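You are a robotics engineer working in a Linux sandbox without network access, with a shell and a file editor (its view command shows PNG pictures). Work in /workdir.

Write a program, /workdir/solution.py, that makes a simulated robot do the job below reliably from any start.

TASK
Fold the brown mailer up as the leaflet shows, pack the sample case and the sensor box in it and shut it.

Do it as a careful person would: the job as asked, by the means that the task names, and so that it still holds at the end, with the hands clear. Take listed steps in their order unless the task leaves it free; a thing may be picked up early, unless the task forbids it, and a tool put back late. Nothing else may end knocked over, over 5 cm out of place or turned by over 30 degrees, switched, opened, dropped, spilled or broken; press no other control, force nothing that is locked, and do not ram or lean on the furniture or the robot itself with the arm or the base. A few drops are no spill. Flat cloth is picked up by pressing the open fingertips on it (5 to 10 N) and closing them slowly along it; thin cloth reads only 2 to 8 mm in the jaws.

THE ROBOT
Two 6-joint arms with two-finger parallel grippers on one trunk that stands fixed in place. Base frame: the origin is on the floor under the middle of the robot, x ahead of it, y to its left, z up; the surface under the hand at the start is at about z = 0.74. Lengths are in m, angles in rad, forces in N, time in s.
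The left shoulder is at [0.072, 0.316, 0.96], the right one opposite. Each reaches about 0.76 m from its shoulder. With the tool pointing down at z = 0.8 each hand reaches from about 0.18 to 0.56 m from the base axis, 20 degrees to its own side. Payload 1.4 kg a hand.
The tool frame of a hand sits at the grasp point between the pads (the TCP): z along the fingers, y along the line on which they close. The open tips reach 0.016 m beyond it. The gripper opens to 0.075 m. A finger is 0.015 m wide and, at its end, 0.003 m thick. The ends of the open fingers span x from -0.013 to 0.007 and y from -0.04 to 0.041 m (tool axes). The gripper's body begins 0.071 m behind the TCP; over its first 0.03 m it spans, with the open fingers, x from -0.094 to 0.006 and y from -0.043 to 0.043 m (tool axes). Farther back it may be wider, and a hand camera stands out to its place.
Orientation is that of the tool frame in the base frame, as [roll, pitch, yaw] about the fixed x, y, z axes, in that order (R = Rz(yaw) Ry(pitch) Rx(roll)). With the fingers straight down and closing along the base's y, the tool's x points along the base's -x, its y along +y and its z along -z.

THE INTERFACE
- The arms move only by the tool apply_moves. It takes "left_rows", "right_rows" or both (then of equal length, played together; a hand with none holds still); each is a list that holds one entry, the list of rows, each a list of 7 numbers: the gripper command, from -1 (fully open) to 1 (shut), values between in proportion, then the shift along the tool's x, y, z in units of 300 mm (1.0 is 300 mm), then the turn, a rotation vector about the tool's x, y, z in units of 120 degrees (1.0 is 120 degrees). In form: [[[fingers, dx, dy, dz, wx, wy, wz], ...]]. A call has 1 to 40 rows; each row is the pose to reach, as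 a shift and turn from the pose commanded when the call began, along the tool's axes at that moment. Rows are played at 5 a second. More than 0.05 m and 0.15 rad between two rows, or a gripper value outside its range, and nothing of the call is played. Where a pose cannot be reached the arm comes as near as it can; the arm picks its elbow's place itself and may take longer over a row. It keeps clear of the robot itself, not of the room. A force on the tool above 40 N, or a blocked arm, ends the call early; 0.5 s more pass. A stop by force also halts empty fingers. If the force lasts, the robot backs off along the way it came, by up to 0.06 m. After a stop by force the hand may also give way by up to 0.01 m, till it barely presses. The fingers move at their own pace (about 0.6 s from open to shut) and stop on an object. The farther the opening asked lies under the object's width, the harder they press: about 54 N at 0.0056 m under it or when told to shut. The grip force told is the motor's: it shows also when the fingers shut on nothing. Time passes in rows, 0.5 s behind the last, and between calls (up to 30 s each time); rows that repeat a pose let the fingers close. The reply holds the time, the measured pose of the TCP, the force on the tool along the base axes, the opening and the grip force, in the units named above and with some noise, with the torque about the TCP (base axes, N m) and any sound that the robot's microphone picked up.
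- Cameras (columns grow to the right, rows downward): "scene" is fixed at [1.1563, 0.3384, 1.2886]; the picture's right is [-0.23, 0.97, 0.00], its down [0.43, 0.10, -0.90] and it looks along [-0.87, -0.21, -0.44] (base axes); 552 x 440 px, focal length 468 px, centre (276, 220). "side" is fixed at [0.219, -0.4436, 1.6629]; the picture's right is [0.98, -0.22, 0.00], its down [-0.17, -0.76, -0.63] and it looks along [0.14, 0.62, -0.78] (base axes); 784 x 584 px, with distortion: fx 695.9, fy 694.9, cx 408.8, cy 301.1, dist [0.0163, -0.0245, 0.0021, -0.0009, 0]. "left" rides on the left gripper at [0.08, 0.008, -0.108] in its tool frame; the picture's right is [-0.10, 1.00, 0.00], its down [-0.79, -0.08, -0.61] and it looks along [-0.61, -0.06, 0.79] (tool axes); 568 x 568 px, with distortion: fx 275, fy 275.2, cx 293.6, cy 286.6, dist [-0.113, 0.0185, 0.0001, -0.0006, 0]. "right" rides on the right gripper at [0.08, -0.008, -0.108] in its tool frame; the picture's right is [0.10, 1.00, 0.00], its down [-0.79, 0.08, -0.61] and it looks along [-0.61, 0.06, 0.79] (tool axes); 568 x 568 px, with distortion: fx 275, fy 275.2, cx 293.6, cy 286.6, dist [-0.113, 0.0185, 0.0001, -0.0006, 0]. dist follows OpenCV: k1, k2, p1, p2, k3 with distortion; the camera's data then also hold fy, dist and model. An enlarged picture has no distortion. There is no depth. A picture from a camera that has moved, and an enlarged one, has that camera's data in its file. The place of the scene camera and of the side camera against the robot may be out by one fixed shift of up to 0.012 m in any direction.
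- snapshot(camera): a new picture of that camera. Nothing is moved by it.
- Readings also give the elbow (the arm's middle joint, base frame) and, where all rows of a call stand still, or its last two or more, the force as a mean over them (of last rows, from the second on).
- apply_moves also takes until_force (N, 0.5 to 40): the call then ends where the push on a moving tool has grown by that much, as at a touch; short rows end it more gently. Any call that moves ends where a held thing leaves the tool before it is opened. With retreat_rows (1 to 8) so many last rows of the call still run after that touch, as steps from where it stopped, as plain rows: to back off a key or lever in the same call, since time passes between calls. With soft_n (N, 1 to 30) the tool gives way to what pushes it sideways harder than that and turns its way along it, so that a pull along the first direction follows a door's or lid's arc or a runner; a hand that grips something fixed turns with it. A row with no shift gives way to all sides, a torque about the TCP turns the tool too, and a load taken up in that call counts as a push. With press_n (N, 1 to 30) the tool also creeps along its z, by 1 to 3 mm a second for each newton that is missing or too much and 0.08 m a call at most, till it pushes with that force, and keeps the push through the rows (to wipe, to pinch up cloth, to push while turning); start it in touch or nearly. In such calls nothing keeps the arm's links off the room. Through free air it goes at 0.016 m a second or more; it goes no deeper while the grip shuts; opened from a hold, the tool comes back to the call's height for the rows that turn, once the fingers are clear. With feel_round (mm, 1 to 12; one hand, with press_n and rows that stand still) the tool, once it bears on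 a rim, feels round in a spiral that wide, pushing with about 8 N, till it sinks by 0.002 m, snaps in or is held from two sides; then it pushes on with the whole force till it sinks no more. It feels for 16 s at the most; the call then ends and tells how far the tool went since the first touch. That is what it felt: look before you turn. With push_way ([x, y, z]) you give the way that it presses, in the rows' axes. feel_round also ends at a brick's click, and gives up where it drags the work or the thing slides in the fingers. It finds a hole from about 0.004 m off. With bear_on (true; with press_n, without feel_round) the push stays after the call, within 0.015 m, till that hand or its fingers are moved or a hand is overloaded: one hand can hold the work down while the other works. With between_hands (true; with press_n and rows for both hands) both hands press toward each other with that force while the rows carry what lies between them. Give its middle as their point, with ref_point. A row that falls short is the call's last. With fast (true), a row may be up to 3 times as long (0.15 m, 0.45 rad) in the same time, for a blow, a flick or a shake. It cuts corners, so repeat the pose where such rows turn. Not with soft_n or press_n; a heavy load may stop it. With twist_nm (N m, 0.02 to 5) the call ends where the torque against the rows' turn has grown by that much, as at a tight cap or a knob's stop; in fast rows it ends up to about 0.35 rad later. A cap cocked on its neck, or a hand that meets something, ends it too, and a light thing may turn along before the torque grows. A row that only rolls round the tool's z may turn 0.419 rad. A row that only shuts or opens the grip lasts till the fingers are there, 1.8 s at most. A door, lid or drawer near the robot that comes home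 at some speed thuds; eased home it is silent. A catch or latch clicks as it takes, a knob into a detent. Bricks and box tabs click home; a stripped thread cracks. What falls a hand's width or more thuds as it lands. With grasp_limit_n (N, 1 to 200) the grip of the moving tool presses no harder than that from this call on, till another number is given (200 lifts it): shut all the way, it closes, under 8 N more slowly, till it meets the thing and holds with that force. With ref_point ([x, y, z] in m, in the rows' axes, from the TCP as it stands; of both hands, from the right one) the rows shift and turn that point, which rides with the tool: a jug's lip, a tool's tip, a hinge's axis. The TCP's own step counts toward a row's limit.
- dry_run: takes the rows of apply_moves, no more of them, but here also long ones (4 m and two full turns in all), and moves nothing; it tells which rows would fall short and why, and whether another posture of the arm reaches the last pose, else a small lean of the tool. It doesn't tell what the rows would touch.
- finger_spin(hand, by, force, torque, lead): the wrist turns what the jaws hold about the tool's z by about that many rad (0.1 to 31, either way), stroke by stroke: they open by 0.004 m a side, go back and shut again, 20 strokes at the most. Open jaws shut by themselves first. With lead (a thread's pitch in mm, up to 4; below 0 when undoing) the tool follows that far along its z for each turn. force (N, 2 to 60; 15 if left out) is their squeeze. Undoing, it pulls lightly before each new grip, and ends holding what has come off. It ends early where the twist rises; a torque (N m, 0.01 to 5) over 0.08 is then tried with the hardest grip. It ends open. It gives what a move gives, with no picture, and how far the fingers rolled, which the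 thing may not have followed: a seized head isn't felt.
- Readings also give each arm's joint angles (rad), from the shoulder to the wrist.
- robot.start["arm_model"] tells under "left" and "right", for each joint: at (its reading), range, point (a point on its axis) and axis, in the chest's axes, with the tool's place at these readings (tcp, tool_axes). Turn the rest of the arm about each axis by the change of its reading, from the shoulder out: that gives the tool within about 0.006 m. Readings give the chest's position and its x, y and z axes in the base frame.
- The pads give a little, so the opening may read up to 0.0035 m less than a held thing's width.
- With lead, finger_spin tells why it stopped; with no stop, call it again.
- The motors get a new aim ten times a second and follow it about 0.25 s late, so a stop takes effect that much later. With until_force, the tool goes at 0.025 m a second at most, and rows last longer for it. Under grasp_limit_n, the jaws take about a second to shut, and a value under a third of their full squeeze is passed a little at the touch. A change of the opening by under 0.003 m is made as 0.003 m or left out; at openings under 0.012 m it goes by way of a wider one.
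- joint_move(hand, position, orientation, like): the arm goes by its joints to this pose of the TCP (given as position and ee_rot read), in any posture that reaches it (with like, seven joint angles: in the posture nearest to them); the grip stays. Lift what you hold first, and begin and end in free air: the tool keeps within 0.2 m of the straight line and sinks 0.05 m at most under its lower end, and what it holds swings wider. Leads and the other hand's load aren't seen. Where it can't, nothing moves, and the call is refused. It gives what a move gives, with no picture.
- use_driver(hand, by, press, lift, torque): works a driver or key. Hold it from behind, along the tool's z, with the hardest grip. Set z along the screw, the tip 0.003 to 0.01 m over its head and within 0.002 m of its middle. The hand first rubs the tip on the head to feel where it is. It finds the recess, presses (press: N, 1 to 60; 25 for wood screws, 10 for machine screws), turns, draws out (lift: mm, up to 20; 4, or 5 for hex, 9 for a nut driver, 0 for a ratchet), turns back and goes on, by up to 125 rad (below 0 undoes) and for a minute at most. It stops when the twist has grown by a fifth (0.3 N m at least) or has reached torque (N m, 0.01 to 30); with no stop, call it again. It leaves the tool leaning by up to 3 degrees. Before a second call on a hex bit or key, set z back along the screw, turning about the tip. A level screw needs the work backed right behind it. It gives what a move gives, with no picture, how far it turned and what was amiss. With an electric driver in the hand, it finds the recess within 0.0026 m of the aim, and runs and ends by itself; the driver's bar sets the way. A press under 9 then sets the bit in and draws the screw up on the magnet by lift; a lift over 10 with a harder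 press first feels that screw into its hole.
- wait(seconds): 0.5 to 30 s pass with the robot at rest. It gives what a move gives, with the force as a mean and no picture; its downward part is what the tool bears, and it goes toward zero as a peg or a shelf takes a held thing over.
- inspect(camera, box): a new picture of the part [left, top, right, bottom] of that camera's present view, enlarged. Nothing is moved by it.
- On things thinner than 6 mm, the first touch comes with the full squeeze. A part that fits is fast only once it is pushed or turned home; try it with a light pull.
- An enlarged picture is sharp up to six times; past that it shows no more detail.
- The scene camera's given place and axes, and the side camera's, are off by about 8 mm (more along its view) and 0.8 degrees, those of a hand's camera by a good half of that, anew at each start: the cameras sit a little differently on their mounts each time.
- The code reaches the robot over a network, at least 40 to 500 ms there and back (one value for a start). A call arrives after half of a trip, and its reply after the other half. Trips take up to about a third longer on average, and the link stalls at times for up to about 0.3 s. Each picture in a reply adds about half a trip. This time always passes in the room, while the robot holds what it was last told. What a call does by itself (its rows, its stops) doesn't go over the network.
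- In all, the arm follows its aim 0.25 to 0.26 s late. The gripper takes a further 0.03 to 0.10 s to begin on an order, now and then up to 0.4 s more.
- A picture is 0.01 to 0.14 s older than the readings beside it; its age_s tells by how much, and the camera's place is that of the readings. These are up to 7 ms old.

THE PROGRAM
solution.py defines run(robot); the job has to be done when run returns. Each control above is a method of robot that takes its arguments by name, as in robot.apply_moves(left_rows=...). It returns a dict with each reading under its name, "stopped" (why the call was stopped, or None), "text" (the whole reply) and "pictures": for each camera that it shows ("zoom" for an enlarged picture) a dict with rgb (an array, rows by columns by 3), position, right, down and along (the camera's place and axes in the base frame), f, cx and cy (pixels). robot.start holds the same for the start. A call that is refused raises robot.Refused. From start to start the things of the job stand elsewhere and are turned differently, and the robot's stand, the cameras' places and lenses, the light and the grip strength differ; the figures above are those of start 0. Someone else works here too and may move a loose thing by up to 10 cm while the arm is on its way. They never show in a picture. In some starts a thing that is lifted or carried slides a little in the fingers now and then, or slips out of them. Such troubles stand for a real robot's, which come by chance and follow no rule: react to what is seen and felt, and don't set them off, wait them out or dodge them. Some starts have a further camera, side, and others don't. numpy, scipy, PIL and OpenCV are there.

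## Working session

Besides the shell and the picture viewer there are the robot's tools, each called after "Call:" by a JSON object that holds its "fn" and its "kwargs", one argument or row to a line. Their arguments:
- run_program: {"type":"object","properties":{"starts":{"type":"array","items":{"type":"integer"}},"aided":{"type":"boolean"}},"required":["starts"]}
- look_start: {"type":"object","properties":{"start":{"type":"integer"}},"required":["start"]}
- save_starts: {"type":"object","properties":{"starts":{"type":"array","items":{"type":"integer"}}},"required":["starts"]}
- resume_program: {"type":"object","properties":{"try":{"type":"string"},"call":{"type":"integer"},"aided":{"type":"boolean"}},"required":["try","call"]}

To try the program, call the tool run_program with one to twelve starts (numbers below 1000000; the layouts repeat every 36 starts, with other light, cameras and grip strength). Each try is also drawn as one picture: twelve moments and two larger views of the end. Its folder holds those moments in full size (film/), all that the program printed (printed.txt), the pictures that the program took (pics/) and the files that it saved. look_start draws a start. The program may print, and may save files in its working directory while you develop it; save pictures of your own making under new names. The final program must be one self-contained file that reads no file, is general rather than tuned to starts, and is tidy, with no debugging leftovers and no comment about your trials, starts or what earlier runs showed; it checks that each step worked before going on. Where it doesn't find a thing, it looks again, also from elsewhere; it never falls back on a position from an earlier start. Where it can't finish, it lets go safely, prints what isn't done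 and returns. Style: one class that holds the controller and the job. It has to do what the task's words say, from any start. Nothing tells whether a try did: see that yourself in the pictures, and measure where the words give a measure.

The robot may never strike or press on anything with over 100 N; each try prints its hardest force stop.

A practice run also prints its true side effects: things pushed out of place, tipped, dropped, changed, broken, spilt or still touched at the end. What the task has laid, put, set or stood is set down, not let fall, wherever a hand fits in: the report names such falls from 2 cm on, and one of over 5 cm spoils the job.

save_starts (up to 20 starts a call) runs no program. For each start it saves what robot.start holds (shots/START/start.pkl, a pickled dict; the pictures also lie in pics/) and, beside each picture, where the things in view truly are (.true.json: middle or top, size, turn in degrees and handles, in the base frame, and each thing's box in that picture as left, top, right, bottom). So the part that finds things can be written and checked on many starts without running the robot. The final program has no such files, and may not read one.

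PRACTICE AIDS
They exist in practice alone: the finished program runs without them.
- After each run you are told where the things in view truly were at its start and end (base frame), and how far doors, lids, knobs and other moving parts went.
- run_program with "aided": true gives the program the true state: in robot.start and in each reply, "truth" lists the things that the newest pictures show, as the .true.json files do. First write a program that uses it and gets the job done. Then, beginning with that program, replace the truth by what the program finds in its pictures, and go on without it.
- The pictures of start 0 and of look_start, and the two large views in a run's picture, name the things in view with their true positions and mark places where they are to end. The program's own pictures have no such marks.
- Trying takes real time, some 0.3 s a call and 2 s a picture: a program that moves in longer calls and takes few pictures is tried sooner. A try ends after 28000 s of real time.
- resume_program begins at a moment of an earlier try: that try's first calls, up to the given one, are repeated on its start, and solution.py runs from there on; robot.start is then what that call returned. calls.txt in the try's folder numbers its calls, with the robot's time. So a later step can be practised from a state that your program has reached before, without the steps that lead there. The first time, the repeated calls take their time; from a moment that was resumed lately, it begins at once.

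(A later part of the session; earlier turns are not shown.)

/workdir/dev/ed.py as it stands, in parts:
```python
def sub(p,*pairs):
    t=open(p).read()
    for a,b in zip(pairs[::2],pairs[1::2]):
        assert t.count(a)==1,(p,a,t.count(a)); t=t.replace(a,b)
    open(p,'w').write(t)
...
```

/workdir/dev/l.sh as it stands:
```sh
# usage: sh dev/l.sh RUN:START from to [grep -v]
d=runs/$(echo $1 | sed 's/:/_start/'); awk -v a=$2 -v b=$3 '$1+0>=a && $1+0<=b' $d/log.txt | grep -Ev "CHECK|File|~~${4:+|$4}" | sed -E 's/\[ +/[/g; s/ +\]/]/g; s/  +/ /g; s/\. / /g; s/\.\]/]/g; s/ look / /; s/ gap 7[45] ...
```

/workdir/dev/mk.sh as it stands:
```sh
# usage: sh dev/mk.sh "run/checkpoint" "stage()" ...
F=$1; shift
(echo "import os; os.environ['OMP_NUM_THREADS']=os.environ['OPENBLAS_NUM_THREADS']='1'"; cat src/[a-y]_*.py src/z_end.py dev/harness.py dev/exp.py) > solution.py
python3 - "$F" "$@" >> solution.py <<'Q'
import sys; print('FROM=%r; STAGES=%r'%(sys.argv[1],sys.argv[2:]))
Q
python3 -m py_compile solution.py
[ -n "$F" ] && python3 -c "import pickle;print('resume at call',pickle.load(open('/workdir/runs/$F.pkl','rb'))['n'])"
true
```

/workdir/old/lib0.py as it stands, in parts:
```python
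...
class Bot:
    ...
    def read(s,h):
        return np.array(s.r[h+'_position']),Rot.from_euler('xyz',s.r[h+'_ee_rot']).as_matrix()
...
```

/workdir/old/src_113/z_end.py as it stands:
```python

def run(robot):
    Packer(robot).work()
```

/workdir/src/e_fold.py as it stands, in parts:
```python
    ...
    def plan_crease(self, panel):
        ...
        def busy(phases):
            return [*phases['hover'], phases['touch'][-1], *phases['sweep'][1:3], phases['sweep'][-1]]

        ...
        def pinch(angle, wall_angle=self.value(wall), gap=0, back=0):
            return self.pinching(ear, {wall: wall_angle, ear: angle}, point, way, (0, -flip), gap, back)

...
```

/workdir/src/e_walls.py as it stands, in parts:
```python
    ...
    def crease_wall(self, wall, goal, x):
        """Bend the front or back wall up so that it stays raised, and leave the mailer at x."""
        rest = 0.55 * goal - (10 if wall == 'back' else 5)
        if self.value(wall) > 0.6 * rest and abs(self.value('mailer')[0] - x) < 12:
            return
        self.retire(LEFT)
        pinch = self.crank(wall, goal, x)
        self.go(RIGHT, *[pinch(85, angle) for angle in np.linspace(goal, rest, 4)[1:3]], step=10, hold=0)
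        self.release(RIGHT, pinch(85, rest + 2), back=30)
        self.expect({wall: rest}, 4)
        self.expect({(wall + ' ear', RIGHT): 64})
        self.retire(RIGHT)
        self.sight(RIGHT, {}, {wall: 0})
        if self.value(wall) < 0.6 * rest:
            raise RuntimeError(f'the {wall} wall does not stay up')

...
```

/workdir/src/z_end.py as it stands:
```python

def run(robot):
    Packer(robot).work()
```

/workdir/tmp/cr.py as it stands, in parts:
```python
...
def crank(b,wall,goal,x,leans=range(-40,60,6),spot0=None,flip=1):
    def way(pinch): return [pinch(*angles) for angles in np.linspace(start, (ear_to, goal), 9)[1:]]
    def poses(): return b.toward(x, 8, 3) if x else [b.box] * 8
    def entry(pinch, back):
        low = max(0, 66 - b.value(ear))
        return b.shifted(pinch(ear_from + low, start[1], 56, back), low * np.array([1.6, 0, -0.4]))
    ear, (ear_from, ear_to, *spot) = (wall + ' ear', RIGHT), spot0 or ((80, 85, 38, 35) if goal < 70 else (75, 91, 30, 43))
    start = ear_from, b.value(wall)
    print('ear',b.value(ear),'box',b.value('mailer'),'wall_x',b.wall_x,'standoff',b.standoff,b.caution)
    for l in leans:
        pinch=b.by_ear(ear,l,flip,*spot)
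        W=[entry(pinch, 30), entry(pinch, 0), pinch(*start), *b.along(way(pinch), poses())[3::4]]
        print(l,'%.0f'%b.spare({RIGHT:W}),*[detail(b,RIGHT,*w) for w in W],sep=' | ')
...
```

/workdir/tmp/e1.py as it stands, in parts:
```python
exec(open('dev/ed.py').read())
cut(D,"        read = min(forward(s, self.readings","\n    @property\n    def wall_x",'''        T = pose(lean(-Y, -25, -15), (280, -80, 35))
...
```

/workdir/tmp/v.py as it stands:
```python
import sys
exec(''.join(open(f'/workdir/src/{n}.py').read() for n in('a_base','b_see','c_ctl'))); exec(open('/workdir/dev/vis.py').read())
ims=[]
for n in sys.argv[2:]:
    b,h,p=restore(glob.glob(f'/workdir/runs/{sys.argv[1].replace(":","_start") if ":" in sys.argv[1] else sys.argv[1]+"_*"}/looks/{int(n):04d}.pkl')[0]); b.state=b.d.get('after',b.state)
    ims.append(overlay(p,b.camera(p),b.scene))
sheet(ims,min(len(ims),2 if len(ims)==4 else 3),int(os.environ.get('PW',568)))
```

```bash
cd /workdir && grep -E "depth" runs/120_start60/log.txt; sed -n 145,158p runs/120_start60/calls.txt | cut -c1-200; ls runs/120_start60/film runs/120_start60/looks | head -40 | tr '\n' ' '; PW=450 python3 tmp/v.py 120:60 147 156
```

```text
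35 depth 648.0
145 350.2 s apply_moves
146 355.9 s apply_moves
147 356.2 s snapshot
148 358.4 s apply_moves
149 360.2 s apply_moves
150 364.5 s apply_moves
151 366.5 s apply_moves
152 367.9 s apply_moves
153 369.5 s apply_moves
154 370.8 s apply_moves
155 373.9 s apply_moves
156 374.2 s snapshot
157 376.2 s apply_moves
158 377.4 s apply_moves
runs/120_start60/film: 00_0s.png 01_49s.png 02_80s.png 03_131s.png 04_169s.png 05_243s.png 06_308s.png 07_446s.png 08_557s.png 09_776s.png 10_909s.png 11_1060s.png  runs/120_start60/looks: 0004.pkl 0006.pkl 0008.pkl 0010.pkl 0013.pkl 0015.pkl 0018.pkl 0021.pkl 0023.pkl 0025.pkl 0027.pkl 0030.pkl 0032.pkl 0034.pkl 0037.pkl 0045.pkl 0049.pkl 0054.pkl 0063.pkl 0068.pkl 0076.pkl 0079.pkl 0087.pkl 0090.pkl 0095.pkl 
```

View /workdir/tmp/a.png

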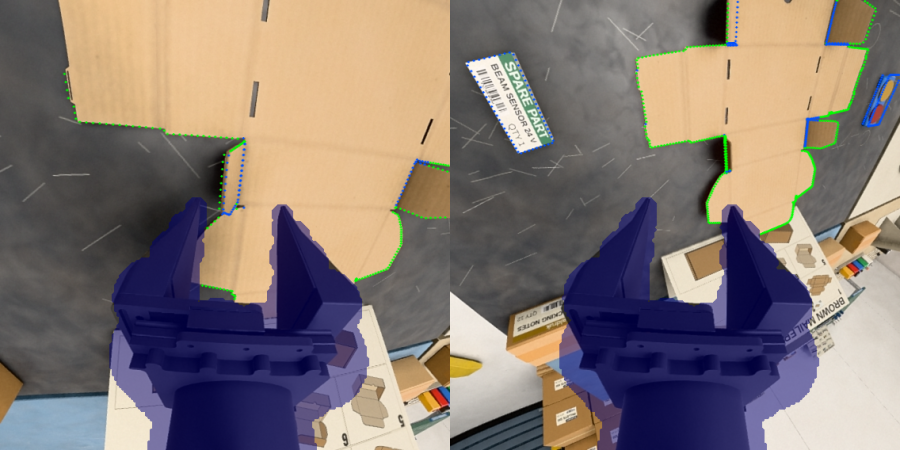

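```bash
cd /workdir && W=170 sh dev/l.sh 120:70 45 112; W=170 sh dev/l.sh 120:59 55 75
```

```text
45 == crease_blank
45 shove [371.7 141.8 -176.8]
49 down l err [5.6 -3.9 1] gap 0.0
50 shoved l err [4.1 -12.8 1.7] gap 0.0 box[367 50 -163]
56 r 0.96 d[1.2 -3.5 0] box[365.6 47.4 -162.2] e[-1.4 0.4 0.8] sampl[400.2 397 -154.9](0.7)e[-1.8 -0 0.1]
57 l 0.96 d[3 -0.2 0.8] box[367.1 47.8 -162.4] e[0.1 0.8 0.6] sampl[403.2 395.1 -155.2](0.9)e[1.2 -1.9 -0.2]
57 haul ('back ear', 1) 1 85 13 13
57 choose 9.48
57 choose 9.48
60 l 0.88 d[-0.7 -0.8 -0.5] box[366.7 47.5 -162.4] e[-0.3 0.5 0.6]
65 r 0.82 d[0.3 0.1 -0.4] box[366.7 47.6 -162.3] e[-0.3 0.6 0.7]
67 ease r err [10.5 2 1.2] box[367 47 -163]
68 lift r err [0.5 2.6 -1.4]
69 bend r err [2.6 2.5 -1.7] rbe:19
70 pried r err [4.8 2.3 -1.6] rbe:44
70 TIGHT ['right'] {'body': 7}
71 > right hand out of reach, approached as far as the arm can: row 7 (row 7: the arm would meet the robot's body; short by 0.005 m and 0.017 rad)
71 set r err [14 1 13] rbe:18
72 swept r err [16.3 1.7 6.3] rbe:18
74 r 0.92 d[0.8 -0.6 -0.4] box[367 46.9 -162.3] e[-1 -0.1 -0.3] rbe=21(0.9)
74 choose 6.27
74 choose 6.27
78 ANEW right [16.6 1.8 9.8]
80 l 0.89 d[-0 -0.2 -0.2] box[367 46.8 -162.2] e[-1 -0.2 -0.2] rbe=18(0.9)
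85 r 0.95 d[-1 0.2 -0] box[365.6 47.1 -162.1] e[-2.4 0.1 -0.1] rbe=21(1.0)
85 TIGHT ['right'] {'body': 7}
86 > right hand out of reach, approached as far as the arm can: row 6 (row 6: the arm would meet the robot's body; short by 0.005 m and 0.017 rad)
86 set r err [14.7 0.1 13.2]
87 swept r err [16.4 2 5.9]
89 r 0.91 d[1.2 -0.5 -0.3] box[366.7 46.5 -162.2] e[-1.3 -0.5 -0.2]
89 MISHAP the back ear is out of reach ['f', 'crease_blank', 'place_blank', 'crease']
92 ANEW right [10.9 1.8 10.2]
112 l 0.93 d[-2.2 1.2 0.2] box[365.6 47.8 -162] e[-2.4 0.8 0] rbe=18(0.9)
112 r 0.96 d[0.3 -0.8 0.1] box[366.1 47.4 -162] e[-1.9 0.4 -0]
112 l 0.98 d[1.1 -0.7 -0.3] box[367.3 47.4 -162.2] e[-0.7 0.4 -0.2]
112 == crease_blank
112 haul ('front ear', -1) -1 85 10 13
56 r 0.96 d[1.4 4.4 0.1] box[320 242.1 170.9] e[0 -1.9 -0.1]
57 l 0.95 d[-0 -0.4 -0.1] box[320 241.8 170.9] e[-0 -2.2 -0.1]
57 haul ('back ear', -1) -1 105 18 18
57 choose 8.95
57 choose 8.95
60 r 0.89 d[-0.3 -0.2 -0] box[319.7 241.7 171] e[-0.3 -2.3 -0]
65 l 0.91 d[0.4 -3.2 1] box[320 238.8 170.8] e[-0 -5.2 -0.2]
67 ease l err [-1.7 -0.5 3.3]
68 lift l err [-0.8 -0.1 -0.4]
69 bend l err [-1.8 -0.2 0.1] lbe:22
70 pried l err [-1 -0.6 3.2] lbe:51
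71 set l err [-5 -0.2 6.4] lbe:22
72 swept l err [-0.6 -0.9 -1.1] lbe:136
74 l 0.86 d[-0.6 0.9 -0.1] box[319.7 240 170.8] e[-0.3 -4 -0.2] lbe=70(0.7) sampl[286.7 565.6 -15.7](0.2)e[-2.3 -7.4 4.3]
```

```bash
cd /workdir && cat dev/ed.py && cat dev/fake.py | head -70 && python3 - <<'Q'
exec(open('dev/ed.py').read())
sub(E,"phases['touch'][-1], *phases['sweep'][1:3], phases['sweep'][-1]]","phases['touch'][-1], *phases['sweep'][:3], phases['sweep'][-1]]")
sub(W,"(80, 85, 38, 35) if goal < 70","(80, 73, 38, 35) if goal < 70")
sub(W,"""*[pinch(85, angle) for angle in np.linspace(goal, rest, 4)[1:3]], step=10, hold=0)""","""*[pinch(*angles) for angles in np.linspace((73, goal), (85, rest), 4)[1:3]], step=10, hold=0)""")
Q
```

```text
def sub(p,*pairs):
    t=open(p).read()
    for a,b in zip(pairs[::2],pairs[1::2]):
        assert t.count(a)==1,(p,a,t.count(a)); t=t.replace(a,b)
    open(p,'w').write(t)
def cut(p,a,b,new):
    t=open(p).read(); i=t.index(a); j=t.index(b,i) if b else len(t); open(p,'w').write(t[:i]+new+t[j:])
A,B,C,D,E,W,F,G=('/workdir/src/'+n+'.py' for n in('a_base','b_see','c_ctl','d_job','e_fold','e_walls','f_pack','g_shut'))
# offline robot: exact kinematics, pictures drawn from the model, no physics (the scene follows what the program expects)
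import sys,os,pickle
src=open('/workdir/solution.py').read(); exec(compile(src,'solution.py','exec'))
from scipy.spatial.transform import Rotation as Rot
LAY=pickle.load(open('/workdir/tmp/layouts.pkl','rb'))
class Fake:
    Refused=ValueError
    def __init__(s,n):
        s.start=pickle.load(open(f'/workdir/shots/{n}/start.pkl','rb')); s.r=dict(s.start,text='',stopped=None); s.scene=truth_scene(LAY[n].values(),np.zeros(SCENE_SIZE))
    def apply_moves(s,**k):
        for h in SIDES:
            if NAME[h]+'_rows' in k:
                W=np.array(k[NAME[h]+'_rows'][0]); assert len(W)<=40 and abs(W[:,0]).max()<=1; s.r['clock']+=0.2*len(W)/sum('rows' in a for a in k)
                w=W[-1]; T=stepped(B.sent[h],np.r_[w[1:4]*300,w[4:]*np.radians(120)]); q=B.motors[h]; T=forward(h,q)[0]
                s.r[NAME[h]+'_position']=list((T[:3,3]+TABLE*Z)/1e3); s.r[NAME[h]+'_ee_rot']=list(Rot.from_matrix(T[:3,:3]).as_euler('xyz')); s.r[NAME[h]+'_joint angles']=list(np.insert(q,2,0)); s.r[NAME[h]+'_finger_gap']=0.0375*(1-w[0])
                if w[0]==1: s.r[NAME[h]+'_finger_gap']=0.0022
        s.r['clock']+=0.7; return dict(s.r)
    def joint_move(s,**k): return dict(s.r)
    def wait(s,**k): return dict(s.r)
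    def snapshot(s,camera): return {'pictures':{camera:s.start['pictures'][camera]},'text':''}
class FDev(Dev):
    def __init__(s,robot):
        global B; B=s; Dev.__init__(s,robot)
    def shoot(s,h): return Packer.shoot(s,h)
    def look(s,h,*g,**k):
        for n,v in (g[0] if g else {}).items(): s.believe(n,v,1)
        s.n+=1
        return {n:1.0 for n in BODIES+['mailer']}
    def find_fingertips(s,h,p): return 1
    def holds(s,h,i): return True
    def slack(s,h): return False
    def rep(s,*a): pass
    def save(s,name): pass
def hunt(views,marked,middle,spread,table=None):
    for n in ITEMS:
        if marked[0][1]==marks(n,B.scene)[0][1]: return R0.scene[SLOT[n]][:3],1
    return (R0.scene[:3] if spread[2]==180 else np.array(middle) if spread[2] in(60,25) else 2*np.array(middle)-B.value('mailer')),1
def table_map(views,p):
    c=TABLE_CELLS; m=(c[...,0]>DEPTH-540)&(c[...,0]<DEPTH)&(c[...,1]>-470)&(c[...,1]<640); return 8*cv2.distanceTransform(m.astype('u1'),cv2.DIST_L2,5)
Dev0=Dev; Dev=Dev
os.makedirs('/workdir/tmp/fake',exist_ok=True); os.chdir('/workdir/tmp/fake')
for a in sys.argv[1:] or ['14']:
    n,_,d=a.partition(':'); n=int(n); R0=Fake(n); DEPTH=int(d or np.clip(carried(planar(*R0.scene[:3]),PIVOT)[0]+372,660,850)); open('log.txt','w').close()
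    b=FDev(R0)
    if FROM: b.__dict__.update(pickle.load(open('/workdir/runs/'+FROM+'.pkl','rb'))); R0.r=dict(b.reply,text='',stopped=None)
    try:
        for st in STAGES: b.note('==',st); eval('b.'+st)
    except Exception: b.note(traceback.format_exc()[-700:])
    out=[l for l in open('log.txt') if not l.split(' ',2)[1:2] in(['=='],['blank'],['sample'],['sensor'],['expected'])]
    print('--',a,'depth',DEPTH,'clock %.0f'%R0.r['clock'],'calls',b.n); print(''.join(out)[:int(os.environ.get('N',1500))])
```

```bash
cd /workdir && sh dev/mk.sh "" "survey()" "clear_away()" "crease_blank()" && (N=3000 timeout 560 python3 dev/fake.py 1 3 24 32 8 27 23 4 34 25 2>&1 | grep -E "^--|haul|shove|choose|MISHAP|Error" | cut -c1-110)
```

```text
-- 1 depth 757 clock 248 calls 139
59 haul ('front ear', -1) 1 85 20 20
-- 3 depth 747 clock 255 calls 139
59 haul ('front ear', -1) 1 85 21 21
-- 24 depth 714 clock 266 calls 140
60 haul ('front ear', -1) 1 105 20 20
-- 32 depth 826 clock 241 calls 128
48 haul ('front ear', -1) 1 105 22 22
-- 8 depth 847 clock 316 calls 169
79 haul ('front ear', 1) -1 105 14 29
109 haul ('front ear', 1) -1 105 17 17
-- 27 depth 850 clock 324 calls 180
70 haul ('back ear', -1) 1 105 17 28
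100 shove [ 458.2   57.3 -162.7]
112 haul ('back ear', 1) 1 65 10 10
-- 23 depth 703 clock 278 calls 151
60 shove [358. 316. 154.]
72 haul ('back ear', -1) -1 105 18 18
72 choose 8.47
72 choose 8.47
-- 4 depth 850 clock 241 calls 127
48 haul ('back ear', 1) 1 65 14 14
-- 34 depth 747 clock 276 calls 150
59 shove [ 372.  141. -177.]
71 haul ('back ear', 1) 1 85 13 13
-- 25 depth 777 clock 271 calls 150
59 shove [393.  61. -12.]
71 haul ('front ear', 1) 1 85 13 13
```

```bash
cd /workdir && sh dev/mk.sh "" "work()"
```

```text
(no output)
```

Call:
{"fn": "run_program", "kwargs": {
  "starts": [72,41,42,43,46,47,48,50,51,52,54,55],
  "aided": true
}}

```text
start 72: the program ran to its end; ended at 1083 s after 462 calls; force stops 0; side effects: none; picture: runs/121_start72/film.png
truly, at the start (base frame, m): brown mailer middle [0.276, 0.125, 0.741], turned -59.0 degrees; sample case middle [0.415, 0.515, 0.749], turned 140.0 degrees; brown mailer inside top [0.279, 0.127, 0.743], turned -59.0 degrees; sensor box middle [0.397, -0.258, 0.75], turned -43.0 degrees; brown mailer left lid wing middle [0.383, 0.331, 0.741], turned to 0.0 degrees (shut 90.0, open 0.0); brown mailer left back ear middle [0.29, 0.291, 0.741], turned to 0.0 degrees (shut 90.0, open 0.0); brown mailer lid middle [0.444, 0.226, 0.741], turned to -0.0 degrees (shut 90.0, open 0.0); brown mailer back wall middle [0.361, 0.176, 0.741], turned to -0.0 degrees (shut 90.0, open 0.0); brown mailer tuck flap middle [0.524, 0.275, 0.741], turned to -0.0 degrees (shut 90.0, open 0.0); brown mailer left outer wall middle [0.203, 0.246, 0.741], turned to 0.0 degrees (shut 90.0, open 0.0); brown mailer left wall top middle [0.184, 0.276, 0.741], turned to 0.0 degrees (shut 90.0, open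 0.0); brown mailer left inner wall middle [0.166, 0.307, 0.741], turned to 0.0 degrees (shut 90.0, open 0.0); brown mailer right lid wing middle [0.508, 0.123, 0.741], turned to 0.0 degrees (shut 90.0, open 0.0); brown mailer right back ear middle [0.429, 0.06, 0.741], turned to 0.0 degrees (shut 90.0, open 0.0); brown mailer left front ear middle [0.122, 0.19, 0.741], turned to -0.0 degrees (shut 90.0, open 0.0); brown mailer front wall middle [0.191, 0.074, 0.741], turned to 0.0 degrees (shut 90.0, open 0.0)
truly, at the end (base frame, m): brown mailer middle [0.399, -0.006, 0.741], turned -86.0 degrees; sample case middle [0.383, -0.007, 0.752], turned 95.0 degrees; brown mailer inside top [0.403, -0.006, 0.743], turned -86.0 degrees; sensor box middle [0.439, -0.007, 0.753], turned 96.0 degrees; brown mailer right wall top middle [0.407, -0.111, 0.806], turned to 93.6 degrees (shut 90.0, open 0.0); brown mailer left wall top middle [0.392, 0.099, 0.806], turned to 92.9 degrees (shut 90.0, open 0.0); brown mailer right front ear middle [0.37, -0.114, 0.773], turned to 89.6 degrees (shut 90.0, open 0.0); brown mailer right outer wall middle [0.407, -0.114, 0.774], turned to 89.6 degrees (shut 90.0, open 0.0); brown mailer right lid wing middle [0.406, -0.103, 0.78], turned to 89.1 degrees (shut 90.0, open 0.0); brown mailer right inner wall middle [0.407, -0.107, 0.774], turned to 85.7 degrees (shut 90.0, open 0.0); brown mailer left outer wall middle [0.391, 0.102, 0.774], turned to 89.6 degrees (shut 90.0, open 0.0); brown mailer left lid wing middle [0.392, 0.091, 0.78], turned to 89.1 degrees (shut 90.0, open 0.0); brown mailer left inner wall middle [0.392, 0.095, 0.774], turned to 86.4 degrees (shut 90.0, open 0.0); brown mailer right back ear middle [0.443,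 -0.108, 0.772], turned to 89.6 degrees (shut 90.0, open 0.0); brown mailer left back ear middle [0.427, 0.101, 0.772], turned to 89.6 degrees (shut 90.0, open 0.0); brown mailer lid middle [0.4, -0.006, 0.804], turned to 90.9 degrees (shut 90.0, open 0.0)
truly, parts that move: brown mailer left lid wing turns from 90 (shut) to 0 (open) degrees: 0 at the start, 0 to 94.8 on the way, 89.1 at the end; brown mailer left back ear turns from 90 (shut) to 0 (open) degrees: 0 at the start, 0 to 128.3 on the way, 89.6 at the end; brown mailer lid turns from 90 (shut) to 0 (open) degrees: -0 at the start, -0.9 to 90.9 on the way, 90.9 at the end; brown mailer back wall turns from 90 (shut) to 0 (open) degrees: -0 at the start, -0.2 to 92 on the way, 91.2 at the end; brown mailer tuck flap turns from 90 (shut) to 0 (open) degrees: -0 at the start, -0 to 128.5 on the way, 88.7 at the end; brown mailer left outer wall turns from 90 (shut) to 0 (open) degrees: 0 at the start, 0 to 100.9 on the way, 89.6 at the end; brown mailer left wall top turns from 90 (shut) to 0 (open) degrees: 0 at the start, 0 to 99.2 on the way, 92.9 at the end; brown mailer left inner wall turns from 90 (shut) to 0 (open) degrees: 0 at the start, 0 to 107.7 on the way, 86.4 at the end
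Trying again to shut the lid: the mailer is not where it was.
The mailer is folded, packed and shut.

start 41: the program ran to its end; ended at 928 s after 414 calls; force stops 0; side effects: none; picture: runs/121_start41/film.png
truly, at the start (base frame, m): brown mailer middle [0.41, 0.002, 0.741], turned -56.0 degrees; sample case middle [0.559, 0.329, 0.749], turned 37.0 degrees; brown mailer inside top [0.413, 0.004, 0.743], turned -56.0 degrees; sensor box middle [0.484, -0.3, 0.75], turned 126.0 degrees; brown mailer left outer wall middle [0.331, 0.118, 0.741], turned to 0.0 degrees (shut 90.0, open 0.0); brown mailer left wall top middle [0.31, 0.148, 0.741], turned to 0.0 degrees (shut 90.0, open 0.0); brown mailer left inner wall middle [0.291, 0.177, 0.741], turned to 0.0 degrees (shut 90.0, open 0.0); brown mailer left front ear middle [0.253, 0.058, 0.741], turned to -0.0 degrees (shut 90.0, open 0.0); brown mailer front wall middle [0.328, -0.054, 0.741], turned to 0.0 degrees (shut 90.0, open 0.0); brown mailer left back ear middle [0.415, 0.168, 0.741], turned to 0.0 degrees (shut 90.0, open 0.0); brown mailer right front ear middle [0.405, -0.165, 0.741], turned to -0.0 degrees (shut 90.0, open 0.0); brown mailer back wall middle [0.492, 0.057, 0.741], turned to -0.0 degrees (shut 90.0, open 0.0); brown mailer left lid wing middle [0.505, 0.213, 0.741], turned to 0.0 degrees (shut 90.0, open 0.0); brown mailer right outer wall middle [0.49, -0.115, 0.741], turned to 0.0 degrees (shut 90.0, open 0.0); brown mailer right wall top middle [0.51, -0.145, 0.741], turned to 0.0 degrees (shut 90.0, open 0.0); brown mailer lid middle [0.572, 0.112, 0.741], turned to -0.0 degrees (shut 90.0, open 0.0)
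truly, at the end (base frame, m): brown mailer middle [0.399, -0.007, 0.741], turned -87.0 degrees; sample case middle [0.372, -0.013, 0.752], turned -87.0 degrees; brown mailer inside top [0.403, -0.007, 0.743], turned -87.0 degrees; sensor box middle [0.436, -0.013, 0.753], turned -88.0 degrees; brown mailer right wall top middle [0.405, -0.112, 0.806], turned to 93.2 degrees (shut 90.0, open 0.0); brown mailer left wall top middle [0.393, 0.098, 0.806], turned to 93.0 degrees (shut 90.0, open 0.0); brown mailer right outer wall middle [0.405, -0.115, 0.774], turned to 89.6 degrees (shut 90.0, open 0.0); brown mailer right front ear middle [0.368, -0.114, 0.773], turned to 89.6 degrees (shut 90.0, open 0.0); brown mailer right lid wing middle [0.404, -0.104, 0.78], turned to 89.1 degrees (shut 90.0, open 0.0); brown mailer right inner wall middle [0.404, -0.108, 0.774], turned to 86.1 degrees (shut 90.0, open 0.0); brown mailer left outer wall middle [0.393, 0.102, 0.774], turned to 89.6 degrees (shut 90.0, open 0.0); brown mailer left lid wing middle [0.394, 0.091, 0.78], turned to 89.1 degrees (shut 90.0, open 0.0); brown mailer right back ear middle [0.44, -0.11, 0.772], turned to 89.6 degrees (shut 90.0, open 0.0); brown mailer left front ear middle [0.356, 0.096, 0.773], turned to 89.6 degrees (shut 90.0, open 0.0); brown mailer left inner wall middle [0.394, 0.095, 0.774], turned to 86.4 degrees (shut 90.0, open 0.0); brown mailer left back ear middle [0.429, 0.1, 0.772], turned to 89.6 degrees (shut 90.0, open 0.0)
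truly, parts that move: brown mailer left outer wall turns from 90 (shut) to 0 (open) degrees: 0 at the start, 0 to 102 on the way, 89.6 at the end; brown mailer left wall top turns from 90 (shut) to 0 (open) degrees: 0 at the start, 0 to 98.9 on the way, 93 at the end; brown mailer left inner wall turns from 90 (shut) to 0 (open) degrees: 0 at the start, 0 to 107.4 on the way, 86.4 at the end; brown mailer left front ear turns from 90 (shut) to 0 (open) degrees: -0 at the start, -0 to 131.8 on the way, 89.6 at the end; brown mailer front wall turns from 90 (shut) to 0 (open) degrees: 0 at the start, 0 to 92 on the way, 89.2 at the end; brown mailer left back ear turns from 90 (shut) to 0 (open) degrees: 0 at the start, 0 to 130.8 on the way, 89.6 at the end; brown mailer right front ear turns from 90 (shut) to 0 (open) degrees: -0 at the start, -0 to 129.7 on the way, 89.6 at the end; brown mailer back wall turns from 90 (shut) to 0 (open) degrees: -0 at the start, -0 to 92 on the way, 91.2 at the end
The mailer is folded, packed and shut.

start 42: the program ran to its end; ended at 850 s after 430 calls; force stops 0; side effects: none; picture: runs/121_start42/film.png
truly, at the start (base frame, m): brown mailer middle [0.406, 0.152, 0.741], turned -128.0 degrees; sample case middle [0.584, 0.426, 0.749], turned -78.0 degrees; brown mailer inside top [0.409, 0.149, 0.743], turned -128.0 degrees; sensor box middle [0.314, -0.233, 0.75], turned 64.0 degrees; brown mailer right inner wall middle [0.275, -0.015, 0.741], turned to 0.0 degrees (shut 90.0, open 0.0); brown mailer right wall top middle [0.297, 0.013, 0.741], turned to 0.0 degrees (shut 90.0, open 0.0); brown mailer right outer wall middle [0.319, 0.041, 0.741], turned to 0.0 degrees (shut 90.0, open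 0.0); brown mailer right front ear middle [0.246, 0.106, 0.741], turned to -0.0 degrees (shut 90.0, open 0.0); brown mailer right back ear middle [0.4, -0.015, 0.741], turned to 0.0 degrees (shut 90.0, open 0.0); brown mailer right lid wing middle [0.487, -0.066, 0.741], turned to 0.0 degrees (shut 90.0, open 0.0); brown mailer front wall middle [0.328, 0.213, 0.741], turned to 0.0 degrees (shut 90.0, open 0.0); brown mailer back wall middle [0.484, 0.091, 0.741], turned to -0.0 degrees (shut 90.0, open 0.0); brown mailer lid middle [0.561, 0.03, 0.741], turned to -0.0 degrees (shut 90.0, open 0.0); brown mailer left front ear middle [0.413, 0.318, 0.741], turned to -0.0 degrees (shut 90.0, open 0.0); brown mailer left outer wall middle [0.493, 0.263, 0.741], turned to 0.0 degrees (shut 90.0, open 0.0); brown mailer tuck flap middle [0.634, -0.028, 0.741], turned to -0.0 degrees (shut 90.0, open 0.0)
truly, at the end (base frame, m): brown mailer middle [0.403, -0.005, 0.741], turned -88.0 degrees; sample case middle [0.373, -0.001, 0.752], turned 92.0 degrees; brown mailer inside top [0.407, -0.005, 0.743], turned -88.0 degrees; sensor box middle [0.442, 0.002, 0.753], turned 92.0 degrees; brown mailer right wall top middle [0.406, -0.11, 0.806], turned to 93.0 degrees (shut 90.0, open 0.0); brown mailer left wall top middle [0.4, 0.1, 0.806], turned to 93.0 degrees (shut 90.0, open 0.0); brown mailer right outer wall middle [0.406, -0.113, 0.774], turned to 89.6 degrees (shut 90.0, open 0.0); brown mailer right front ear middle [0.369, -0.111, 0.773], turned to 89.6 degrees (shut 90.0, open 0.0); brown mailer right lid wing middle [0.405, -0.102, 0.78], turned to 89.1 degrees (shut 90.0, open 0.0); brown mailer right inner wall middle [0.406, -0.106, 0.774], turned to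 86.4 degrees (shut 90.0, open 0.0); brown mailer right back ear middle [0.442, -0.109, 0.772], turned to 89.6 degrees (shut 90.0, open 0.0); brown mailer left outer wall middle [0.4, 0.104, 0.774], turned to 89.6 degrees (shut 90.0, open 0.0); brown mailer left front ear middle [0.363, 0.099, 0.773], turned to 89.6 degrees (shut 90.0, open 0.0); brown mailer left lid wing middle [0.4, 0.092, 0.78], turned to 89.1 degrees (shut 90.0, open 0.0); brown mailer left inner wall middle [0.4, 0.096, 0.774], turned to 86.3 degrees (shut 90.0, open 0.0); brown mailer left back ear middle [0.436, 0.101, 0.772], turned to 89.6 degrees (shut 90.0, open 0.0)
truly, parts that move: brown mailer right inner wall turns from 90 (shut) to 0 (open) degrees: 0 at the start, 0 to 111.6 on the way, 86.4 at the end; brown mailer right wall top turns from 90 (shut) to 0 (open) degrees: 0 at the start, 0 to 98.1 on the way, 93 at the end; brown mailer right outer wall turns from 90 (shut) to 0 (open) degrees: 0 at the start, 0 to 95.5 on the way, 89.6 at the end; brown mailer right front ear turns from 90 (shut) to 0 (open) degrees: -0 at the start, -0 to 131.4 on the way, 89.6 at the end; brown mailer right back ear turns from 90 (shut) to 0 (open) degrees: 0 at the start, 0 to 132.4 on the way, 89.6 at the end; brown mailer right lid wing turns from 90 (shut) to 0 (open) degrees: 0 at the start, -0.3 to 93.9 on the way, 89.1 at the end; brown mailer front wall turns from 90 (shut) to 0 (open) degrees: 0 at the start, -0.1 to 92 on the way, 89.2 at the end; brown mailer back wall turns from 90 (shut) to 0 (open) degrees: -0 at the start, -0.5 to 92 on the way, 91.2 at the end
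The mailer is folded, packed and shut.

start 43: the program ran to its end; ended at 867 s after 407 calls; force stops 0; side effects: none; picture: runs/121_start43/film.png
truly, at the start (base frame, m): brown mailer middle [0.412, 0.124, 0.741], turned -63.0 degrees; sample case middle [0.442, 0.403, 0.749], turned -66.0 degrees; brown mailer inside top [0.416, 0.126, 0.743], turned -63.0 degrees; sensor box middle [0.548, -0.183, 0.75], turned -56.0 degrees; brown mailer left wall top middle [0.333, 0.283, 0.741], turned to 0.0 degrees (shut 90.0, open 0.0); brown mailer left outer wall middle [0.349, 0.251, 0.741], turned to 0.0 degrees (shut 90.0, open 0.0); brown mailer left inner wall middle [0.317, 0.314, 0.741], turned to 0.0 degrees (shut 90.0, open 0.0); brown mailer left front ear middle [0.265, 0.201, 0.741], turned to -0.0 degrees (shut 90.0, open 0.0); brown mailer left back ear middle [0.439, 0.289, 0.741], turned to 0.0 degrees (shut 90.0, open 0.0); brown mailer front wall middle [0.324, 0.08, 0.741], turned to 0.0 degrees (shut 90.0, open 0.0); brown mailer back wall middle [0.501, 0.169, 0.741], turned to -0.0 degrees (shut 90.0, open 0.0); brown mailer left lid wing middle [0.535, 0.322, 0.741], turned to 0.0 degrees (shut 90.0, open 0.0); brown mailer lid middle [0.588, 0.212, 0.741], turned to -0.0 degrees (shut 90.0, open 0.0); brown mailer right front ear middle [0.385, -0.04, 0.741], turned to -0.0 degrees (shut 90.0, open 0.0); brown mailer right outer wall middle [0.475, -0.002, 0.741], turned to 0.0 degrees (shut 90.0, open 0.0); brown mailer right back ear middle [0.56, 0.048, 0.741], turned to 0.0 degrees (shut 90.0, open 0.0)
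truly, at the end (base frame, m): brown mailer middle [0.4, -0.007, 0.741], turned -87.0 degrees; sample case middle [0.371, -0.008, 0.752], turned 92.0 degrees; brown mailer inside top [0.404, -0.007, 0.743], turned -87.0 degrees; sensor box middle [0.439, -0.011, 0.753], turned -88.0 degrees; brown mailer right wall top middle [0.405, -0.112, 0.806], turned to 93.1 degrees (shut 90.0, open 0.0); brown mailer left wall top middle [0.396, 0.098, 0.806], turned to 92.9 degrees (shut 90.0, open 0.0); brown mailer right outer wall middle [0.405, -0.115, 0.774], turned to 89.6 degrees (shut 90.0, open 0.0); brown mailer right front ear middle [0.368, -0.113, 0.773], turned to 89.6 degrees (shut 90.0, open 0.0); brown mailer right lid wing middle [0.405, -0.104, 0.78], turned to 89.1 degrees (shut 90.0, open 0.0); brown mailer right inner wall middle [0.405, -0.108, 0.774], turned to 86.3 degrees (shut 90.0, open 0.0); brown mailer left outer wall middle [0.396, 0.102, 0.774], turned to 89.6 degrees (shut 90.0, open 0.0); brown mailer right back ear middle [0.441, -0.11, 0.772], turned to 89.6 degrees (shut 90.0, open 0.0); brown mailer left lid wing middle [0.396, 0.091, 0.78], turned to 89.1 degrees (shut 90.0, open 0.0); brown mailer left front ear middle [0.359, 0.097, 0.773], turned to 89.6 degrees (shut 90.0, open 0.0); brown mailer left inner wall middle [0.396, 0.095, 0.774], turned to 86.4 degrees (shut 90.0, open 0.0); brown mailer left back ear middle [0.432, 0.1, 0.772], turned to 89.6 degrees (shut 90.0, open 0.0)
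truly, parts that move: brown mailer left wall top turns from 90 (shut) to 0 (open) degrees: 0 at the start, 0 to 99.2 on the way, 92.9 at the end; brown mailer left outer wall turns from 90 (shut) to 0 (open) degrees: 0 at the start, 0 to 101.7 on the way, 89.6 at the end; brown mailer left inner wall turns from 90 (shut) to 0 (open) degrees: 0 at the start, 0 to 109.8 on the way, 86.4 at the end; brown mailer left front ear turns from 90 (shut) to 0 (open) degrees: -0 at the start, -0 to 131.6 on the way, 89.6 at the end; brown mailer left back ear turns from 90 (shut) to 0 (open) degrees: 0 at the start, 0 to 129.7 on the way, 89.6 at the end; brown mailer front wall turns from 90 (shut) to 0 (open) degrees: 0 at the start, 0 to 92 on the way, 89.2 at the end; brown mailer back wall turns from 90 (shut) to 0 (open) degrees: -0 at the start, -0.1 to 92 on the way, 91.2 at the end; brown mailer left lid wing turns from 90 (shut) to 0 (open) degrees: 0 at the start, -0.2 to 94.1 on the way, 89.1 at the end
The mailer is folded, packed and shut.

start 46: the program ran to its end; ended at 961 s after 473 calls; force stops 0; side effects: none; picture: runs/121_start46/film.png
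truly, at the start (base frame, m): brown mailer middle [0.363, 0.046, 0.741], turned -61.0 degrees; sample case middle [0.341, 0.342, 0.749], turned -8.0 degrees; brown mailer inside top [0.367, 0.048, 0.743], turned -61.0 degrees; sensor box middle [0.374, -0.322, 0.75], turned -145.0 degrees; brown mailer right front ear middle [0.342, -0.119, 0.741], turned to -0.0 degrees (shut 90.0, open 0.0); brown mailer left back ear middle [0.385, 0.211, 0.741], turned to 0.0 degrees (shut 90.0, open 0.0); brown mailer left wall top middle [0.279, 0.201, 0.741], turned to 0.0 degrees (shut 90.0, open 0.0); brown mailer left outer wall middle [0.296, 0.17, 0.741], turned to 0.0 degrees (shut 90.0, open 0.0); brown mailer left inner wall middle [0.262, 0.232, 0.741], turned to 0.0 degrees (shut 90.0, open 0.0); brown mailer front wall middle [0.276, -0.001, 0.741], turned to 0.0 degrees (shut 90.0, open 0.0); brown mailer left lid wing middle [0.479, 0.247, 0.741], turned to 0.0 degrees (shut 90.0, open 0.0); brown mailer right outer wall middle [0.43, -0.078, 0.741], turned to 0.0 degrees (shut 90.0, open 0.0); brown mailer right wall top middle [0.448, -0.11, 0.741], turned to 0.0 degrees (shut 90.0, open 0.0); brown mailer right inner wall middle [0.464, -0.141, 0.741], turned to 0.0 degrees (shut 90.0, open 0.0); brown mailer back wall middle [0.45, 0.093, 0.741], turned to -0.0 degrees (shut 90.0, open 0.0); brown mailer lid middle [0.536, 0.14, 0.741], turned to -0.0 degrees (shut 90.0, open 0.0)
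truly, at the end (base frame, m): brown mailer middle [0.398, -0.008, 0.741], turned -87.0 degrees; sample case middle [0.369, -0.017, 0.752], turned -87.0 degrees; brown mailer inside top [0.402, -0.008, 0.743], turned -87.0 degrees; sensor box middle [0.437, -0.014, 0.753], turned -88.0 degrees; brown mailer right wall top middle [0.405, -0.113, 0.806], turned to 93.7 degrees (shut 90.0, open 0.0); brown mailer left wall top middle [0.392, 0.097, 0.806], turned to 93.1 degrees (shut 90.0, open 0.0); brown mailer right outer wall middle [0.405, -0.116, 0.774], turned to 89.6 degrees (shut 90.0, open 0.0); brown mailer right front ear middle [0.368, -0.115, 0.773], turned to 89.6 degrees (shut 90.0, open 0.0); brown mailer right lid wing middle [0.404, -0.105, 0.78], turned to 89.1 degrees (shut 90.0, open 0.0); brown mailer right inner wall middle [0.404, -0.109, 0.774], turned to 85.7 degrees (shut 90.0, open 0.0); brown mailer right back ear middle [0.44, -0.111, 0.772], turned to 89.6 degrees (shut 90.0, open 0.0); brown mailer left outer wall middle [0.392, 0.1, 0.774], turned to 89.6 degrees (shut 90.0, open 0.0); brown mailer left lid wing middle [0.393, 0.089, 0.78], turned to 89.1 degrees (shut 90.0, open 0.0); brown mailer left front ear middle [0.356, 0.095, 0.773], turned to 89.6 degrees (shut 90.0, open 0.0); brown mailer left inner wall middle [0.393, 0.093, 0.774], turned to 86.3 degrees (shut 90.0, open 0.0); brown mailer left back ear middle [0.428, 0.099, 0.772], turned to 89.6 degrees (shut 90.0, open 0.0)
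truly, parts that move: brown mailer right front ear turns from 90 (shut) to 0 (open) degrees: -0 at the start, -0 to 132.9 on the way, 89.6 at the end; brown mailer left back ear turns from 90 (shut) to 0 (open) degrees: 0 at the start, 0 to 129.6 on the way, 89.6 at the end; brown mailer left wall top turns from 90 (shut) to 0 (open) degrees: 0 at the start, 0 to 98.8 on the way, 93.1 at the end; brown mailer left outer wall turns from 90 (shut) to 0 (open) degrees: 0 at the start, 0 to 101 on the way, 89.6 at the end; brown mailer left inner wall turns from 90 (shut) to 0 (open) degrees: 0 at the start, 0 to 105.9 on the way, 86.3 at the end; brown mailer front wall turns from 90 (shut) to 0 (open) degrees: 0 at the start, 0 to 92 on the way, 89.2 at the end; brown mailer left lid wing turns from 90 (shut) to 0 (open) degrees: 0 at the start, 0 to 92.7 on the way, 89.1 at the end; brown mailer right outer wall turns from 90 (shut) to 0 (open) degrees: 0 at the start, 0 to 101 on the way, 89.6 at the end
The mailer is folded, packed and shut.

start 47: the program ran to its end; ended at 949 s after 419 calls; force stops 0; side effects: none; picture: runs/121_start47/film.png
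truly, at the start (base frame, m): brown mailer middle [0.374, 0.14, 0.741], turned -111.0 degrees; sample case middle [0.532, 0.398, 0.749], turned -174.0 degrees; brown mailer inside top [0.377, 0.138, 0.743], turned -111.0 degrees; sensor box middle [0.441, -0.214, 0.75], turned 60.0 degrees; brown mailer right inner wall middle [0.298, -0.059, 0.741], turned to 0.0 degrees (shut 90.0, open 0.0); brown mailer right wall top middle [0.311, -0.026, 0.741], turned to 0.0 degrees (shut 90.0, open 0.0); brown mailer right outer wall middle [0.324, 0.008, 0.741], turned to 0.0 degrees (shut 90.0, open 0.0); brown mailer right front ear middle [0.234, 0.048, 0.741], turned to -0.0 degrees (shut 90.0, open 0.0); brown mailer left front ear middle [0.33, 0.3, 0.741], turned to -0.0 degrees (shut 90.0, open 0.0); brown mailer right back ear middle [0.417, -0.021, 0.741], turned to 0.0 degrees (shut 90.0, open 0.0); brown mailer front wall middle [0.281, 0.175, 0.741], turned to 0.0 degrees (shut 90.0, open 0.0); brown mailer left outer wall middle [0.424, 0.271, 0.741], turned to 0.0 degrees (shut 90.0, open 0.0); brown mailer left wall top middle [0.437, 0.305, 0.741], turned to 0.0 degrees (shut 90.0, open 0.0); brown mailer left inner wall middle [0.449, 0.338, 0.741], turned to 0.0 degrees (shut 90.0, open 0.0); brown mailer right lid wing middle [0.515, -0.044, 0.741], turned to 0.0 degrees (shut 90.0, open 0.0); brown mailer back wall middle [0.466, 0.104, 0.741], turned to -0.0 degrees (shut 90.0, open 0.0)
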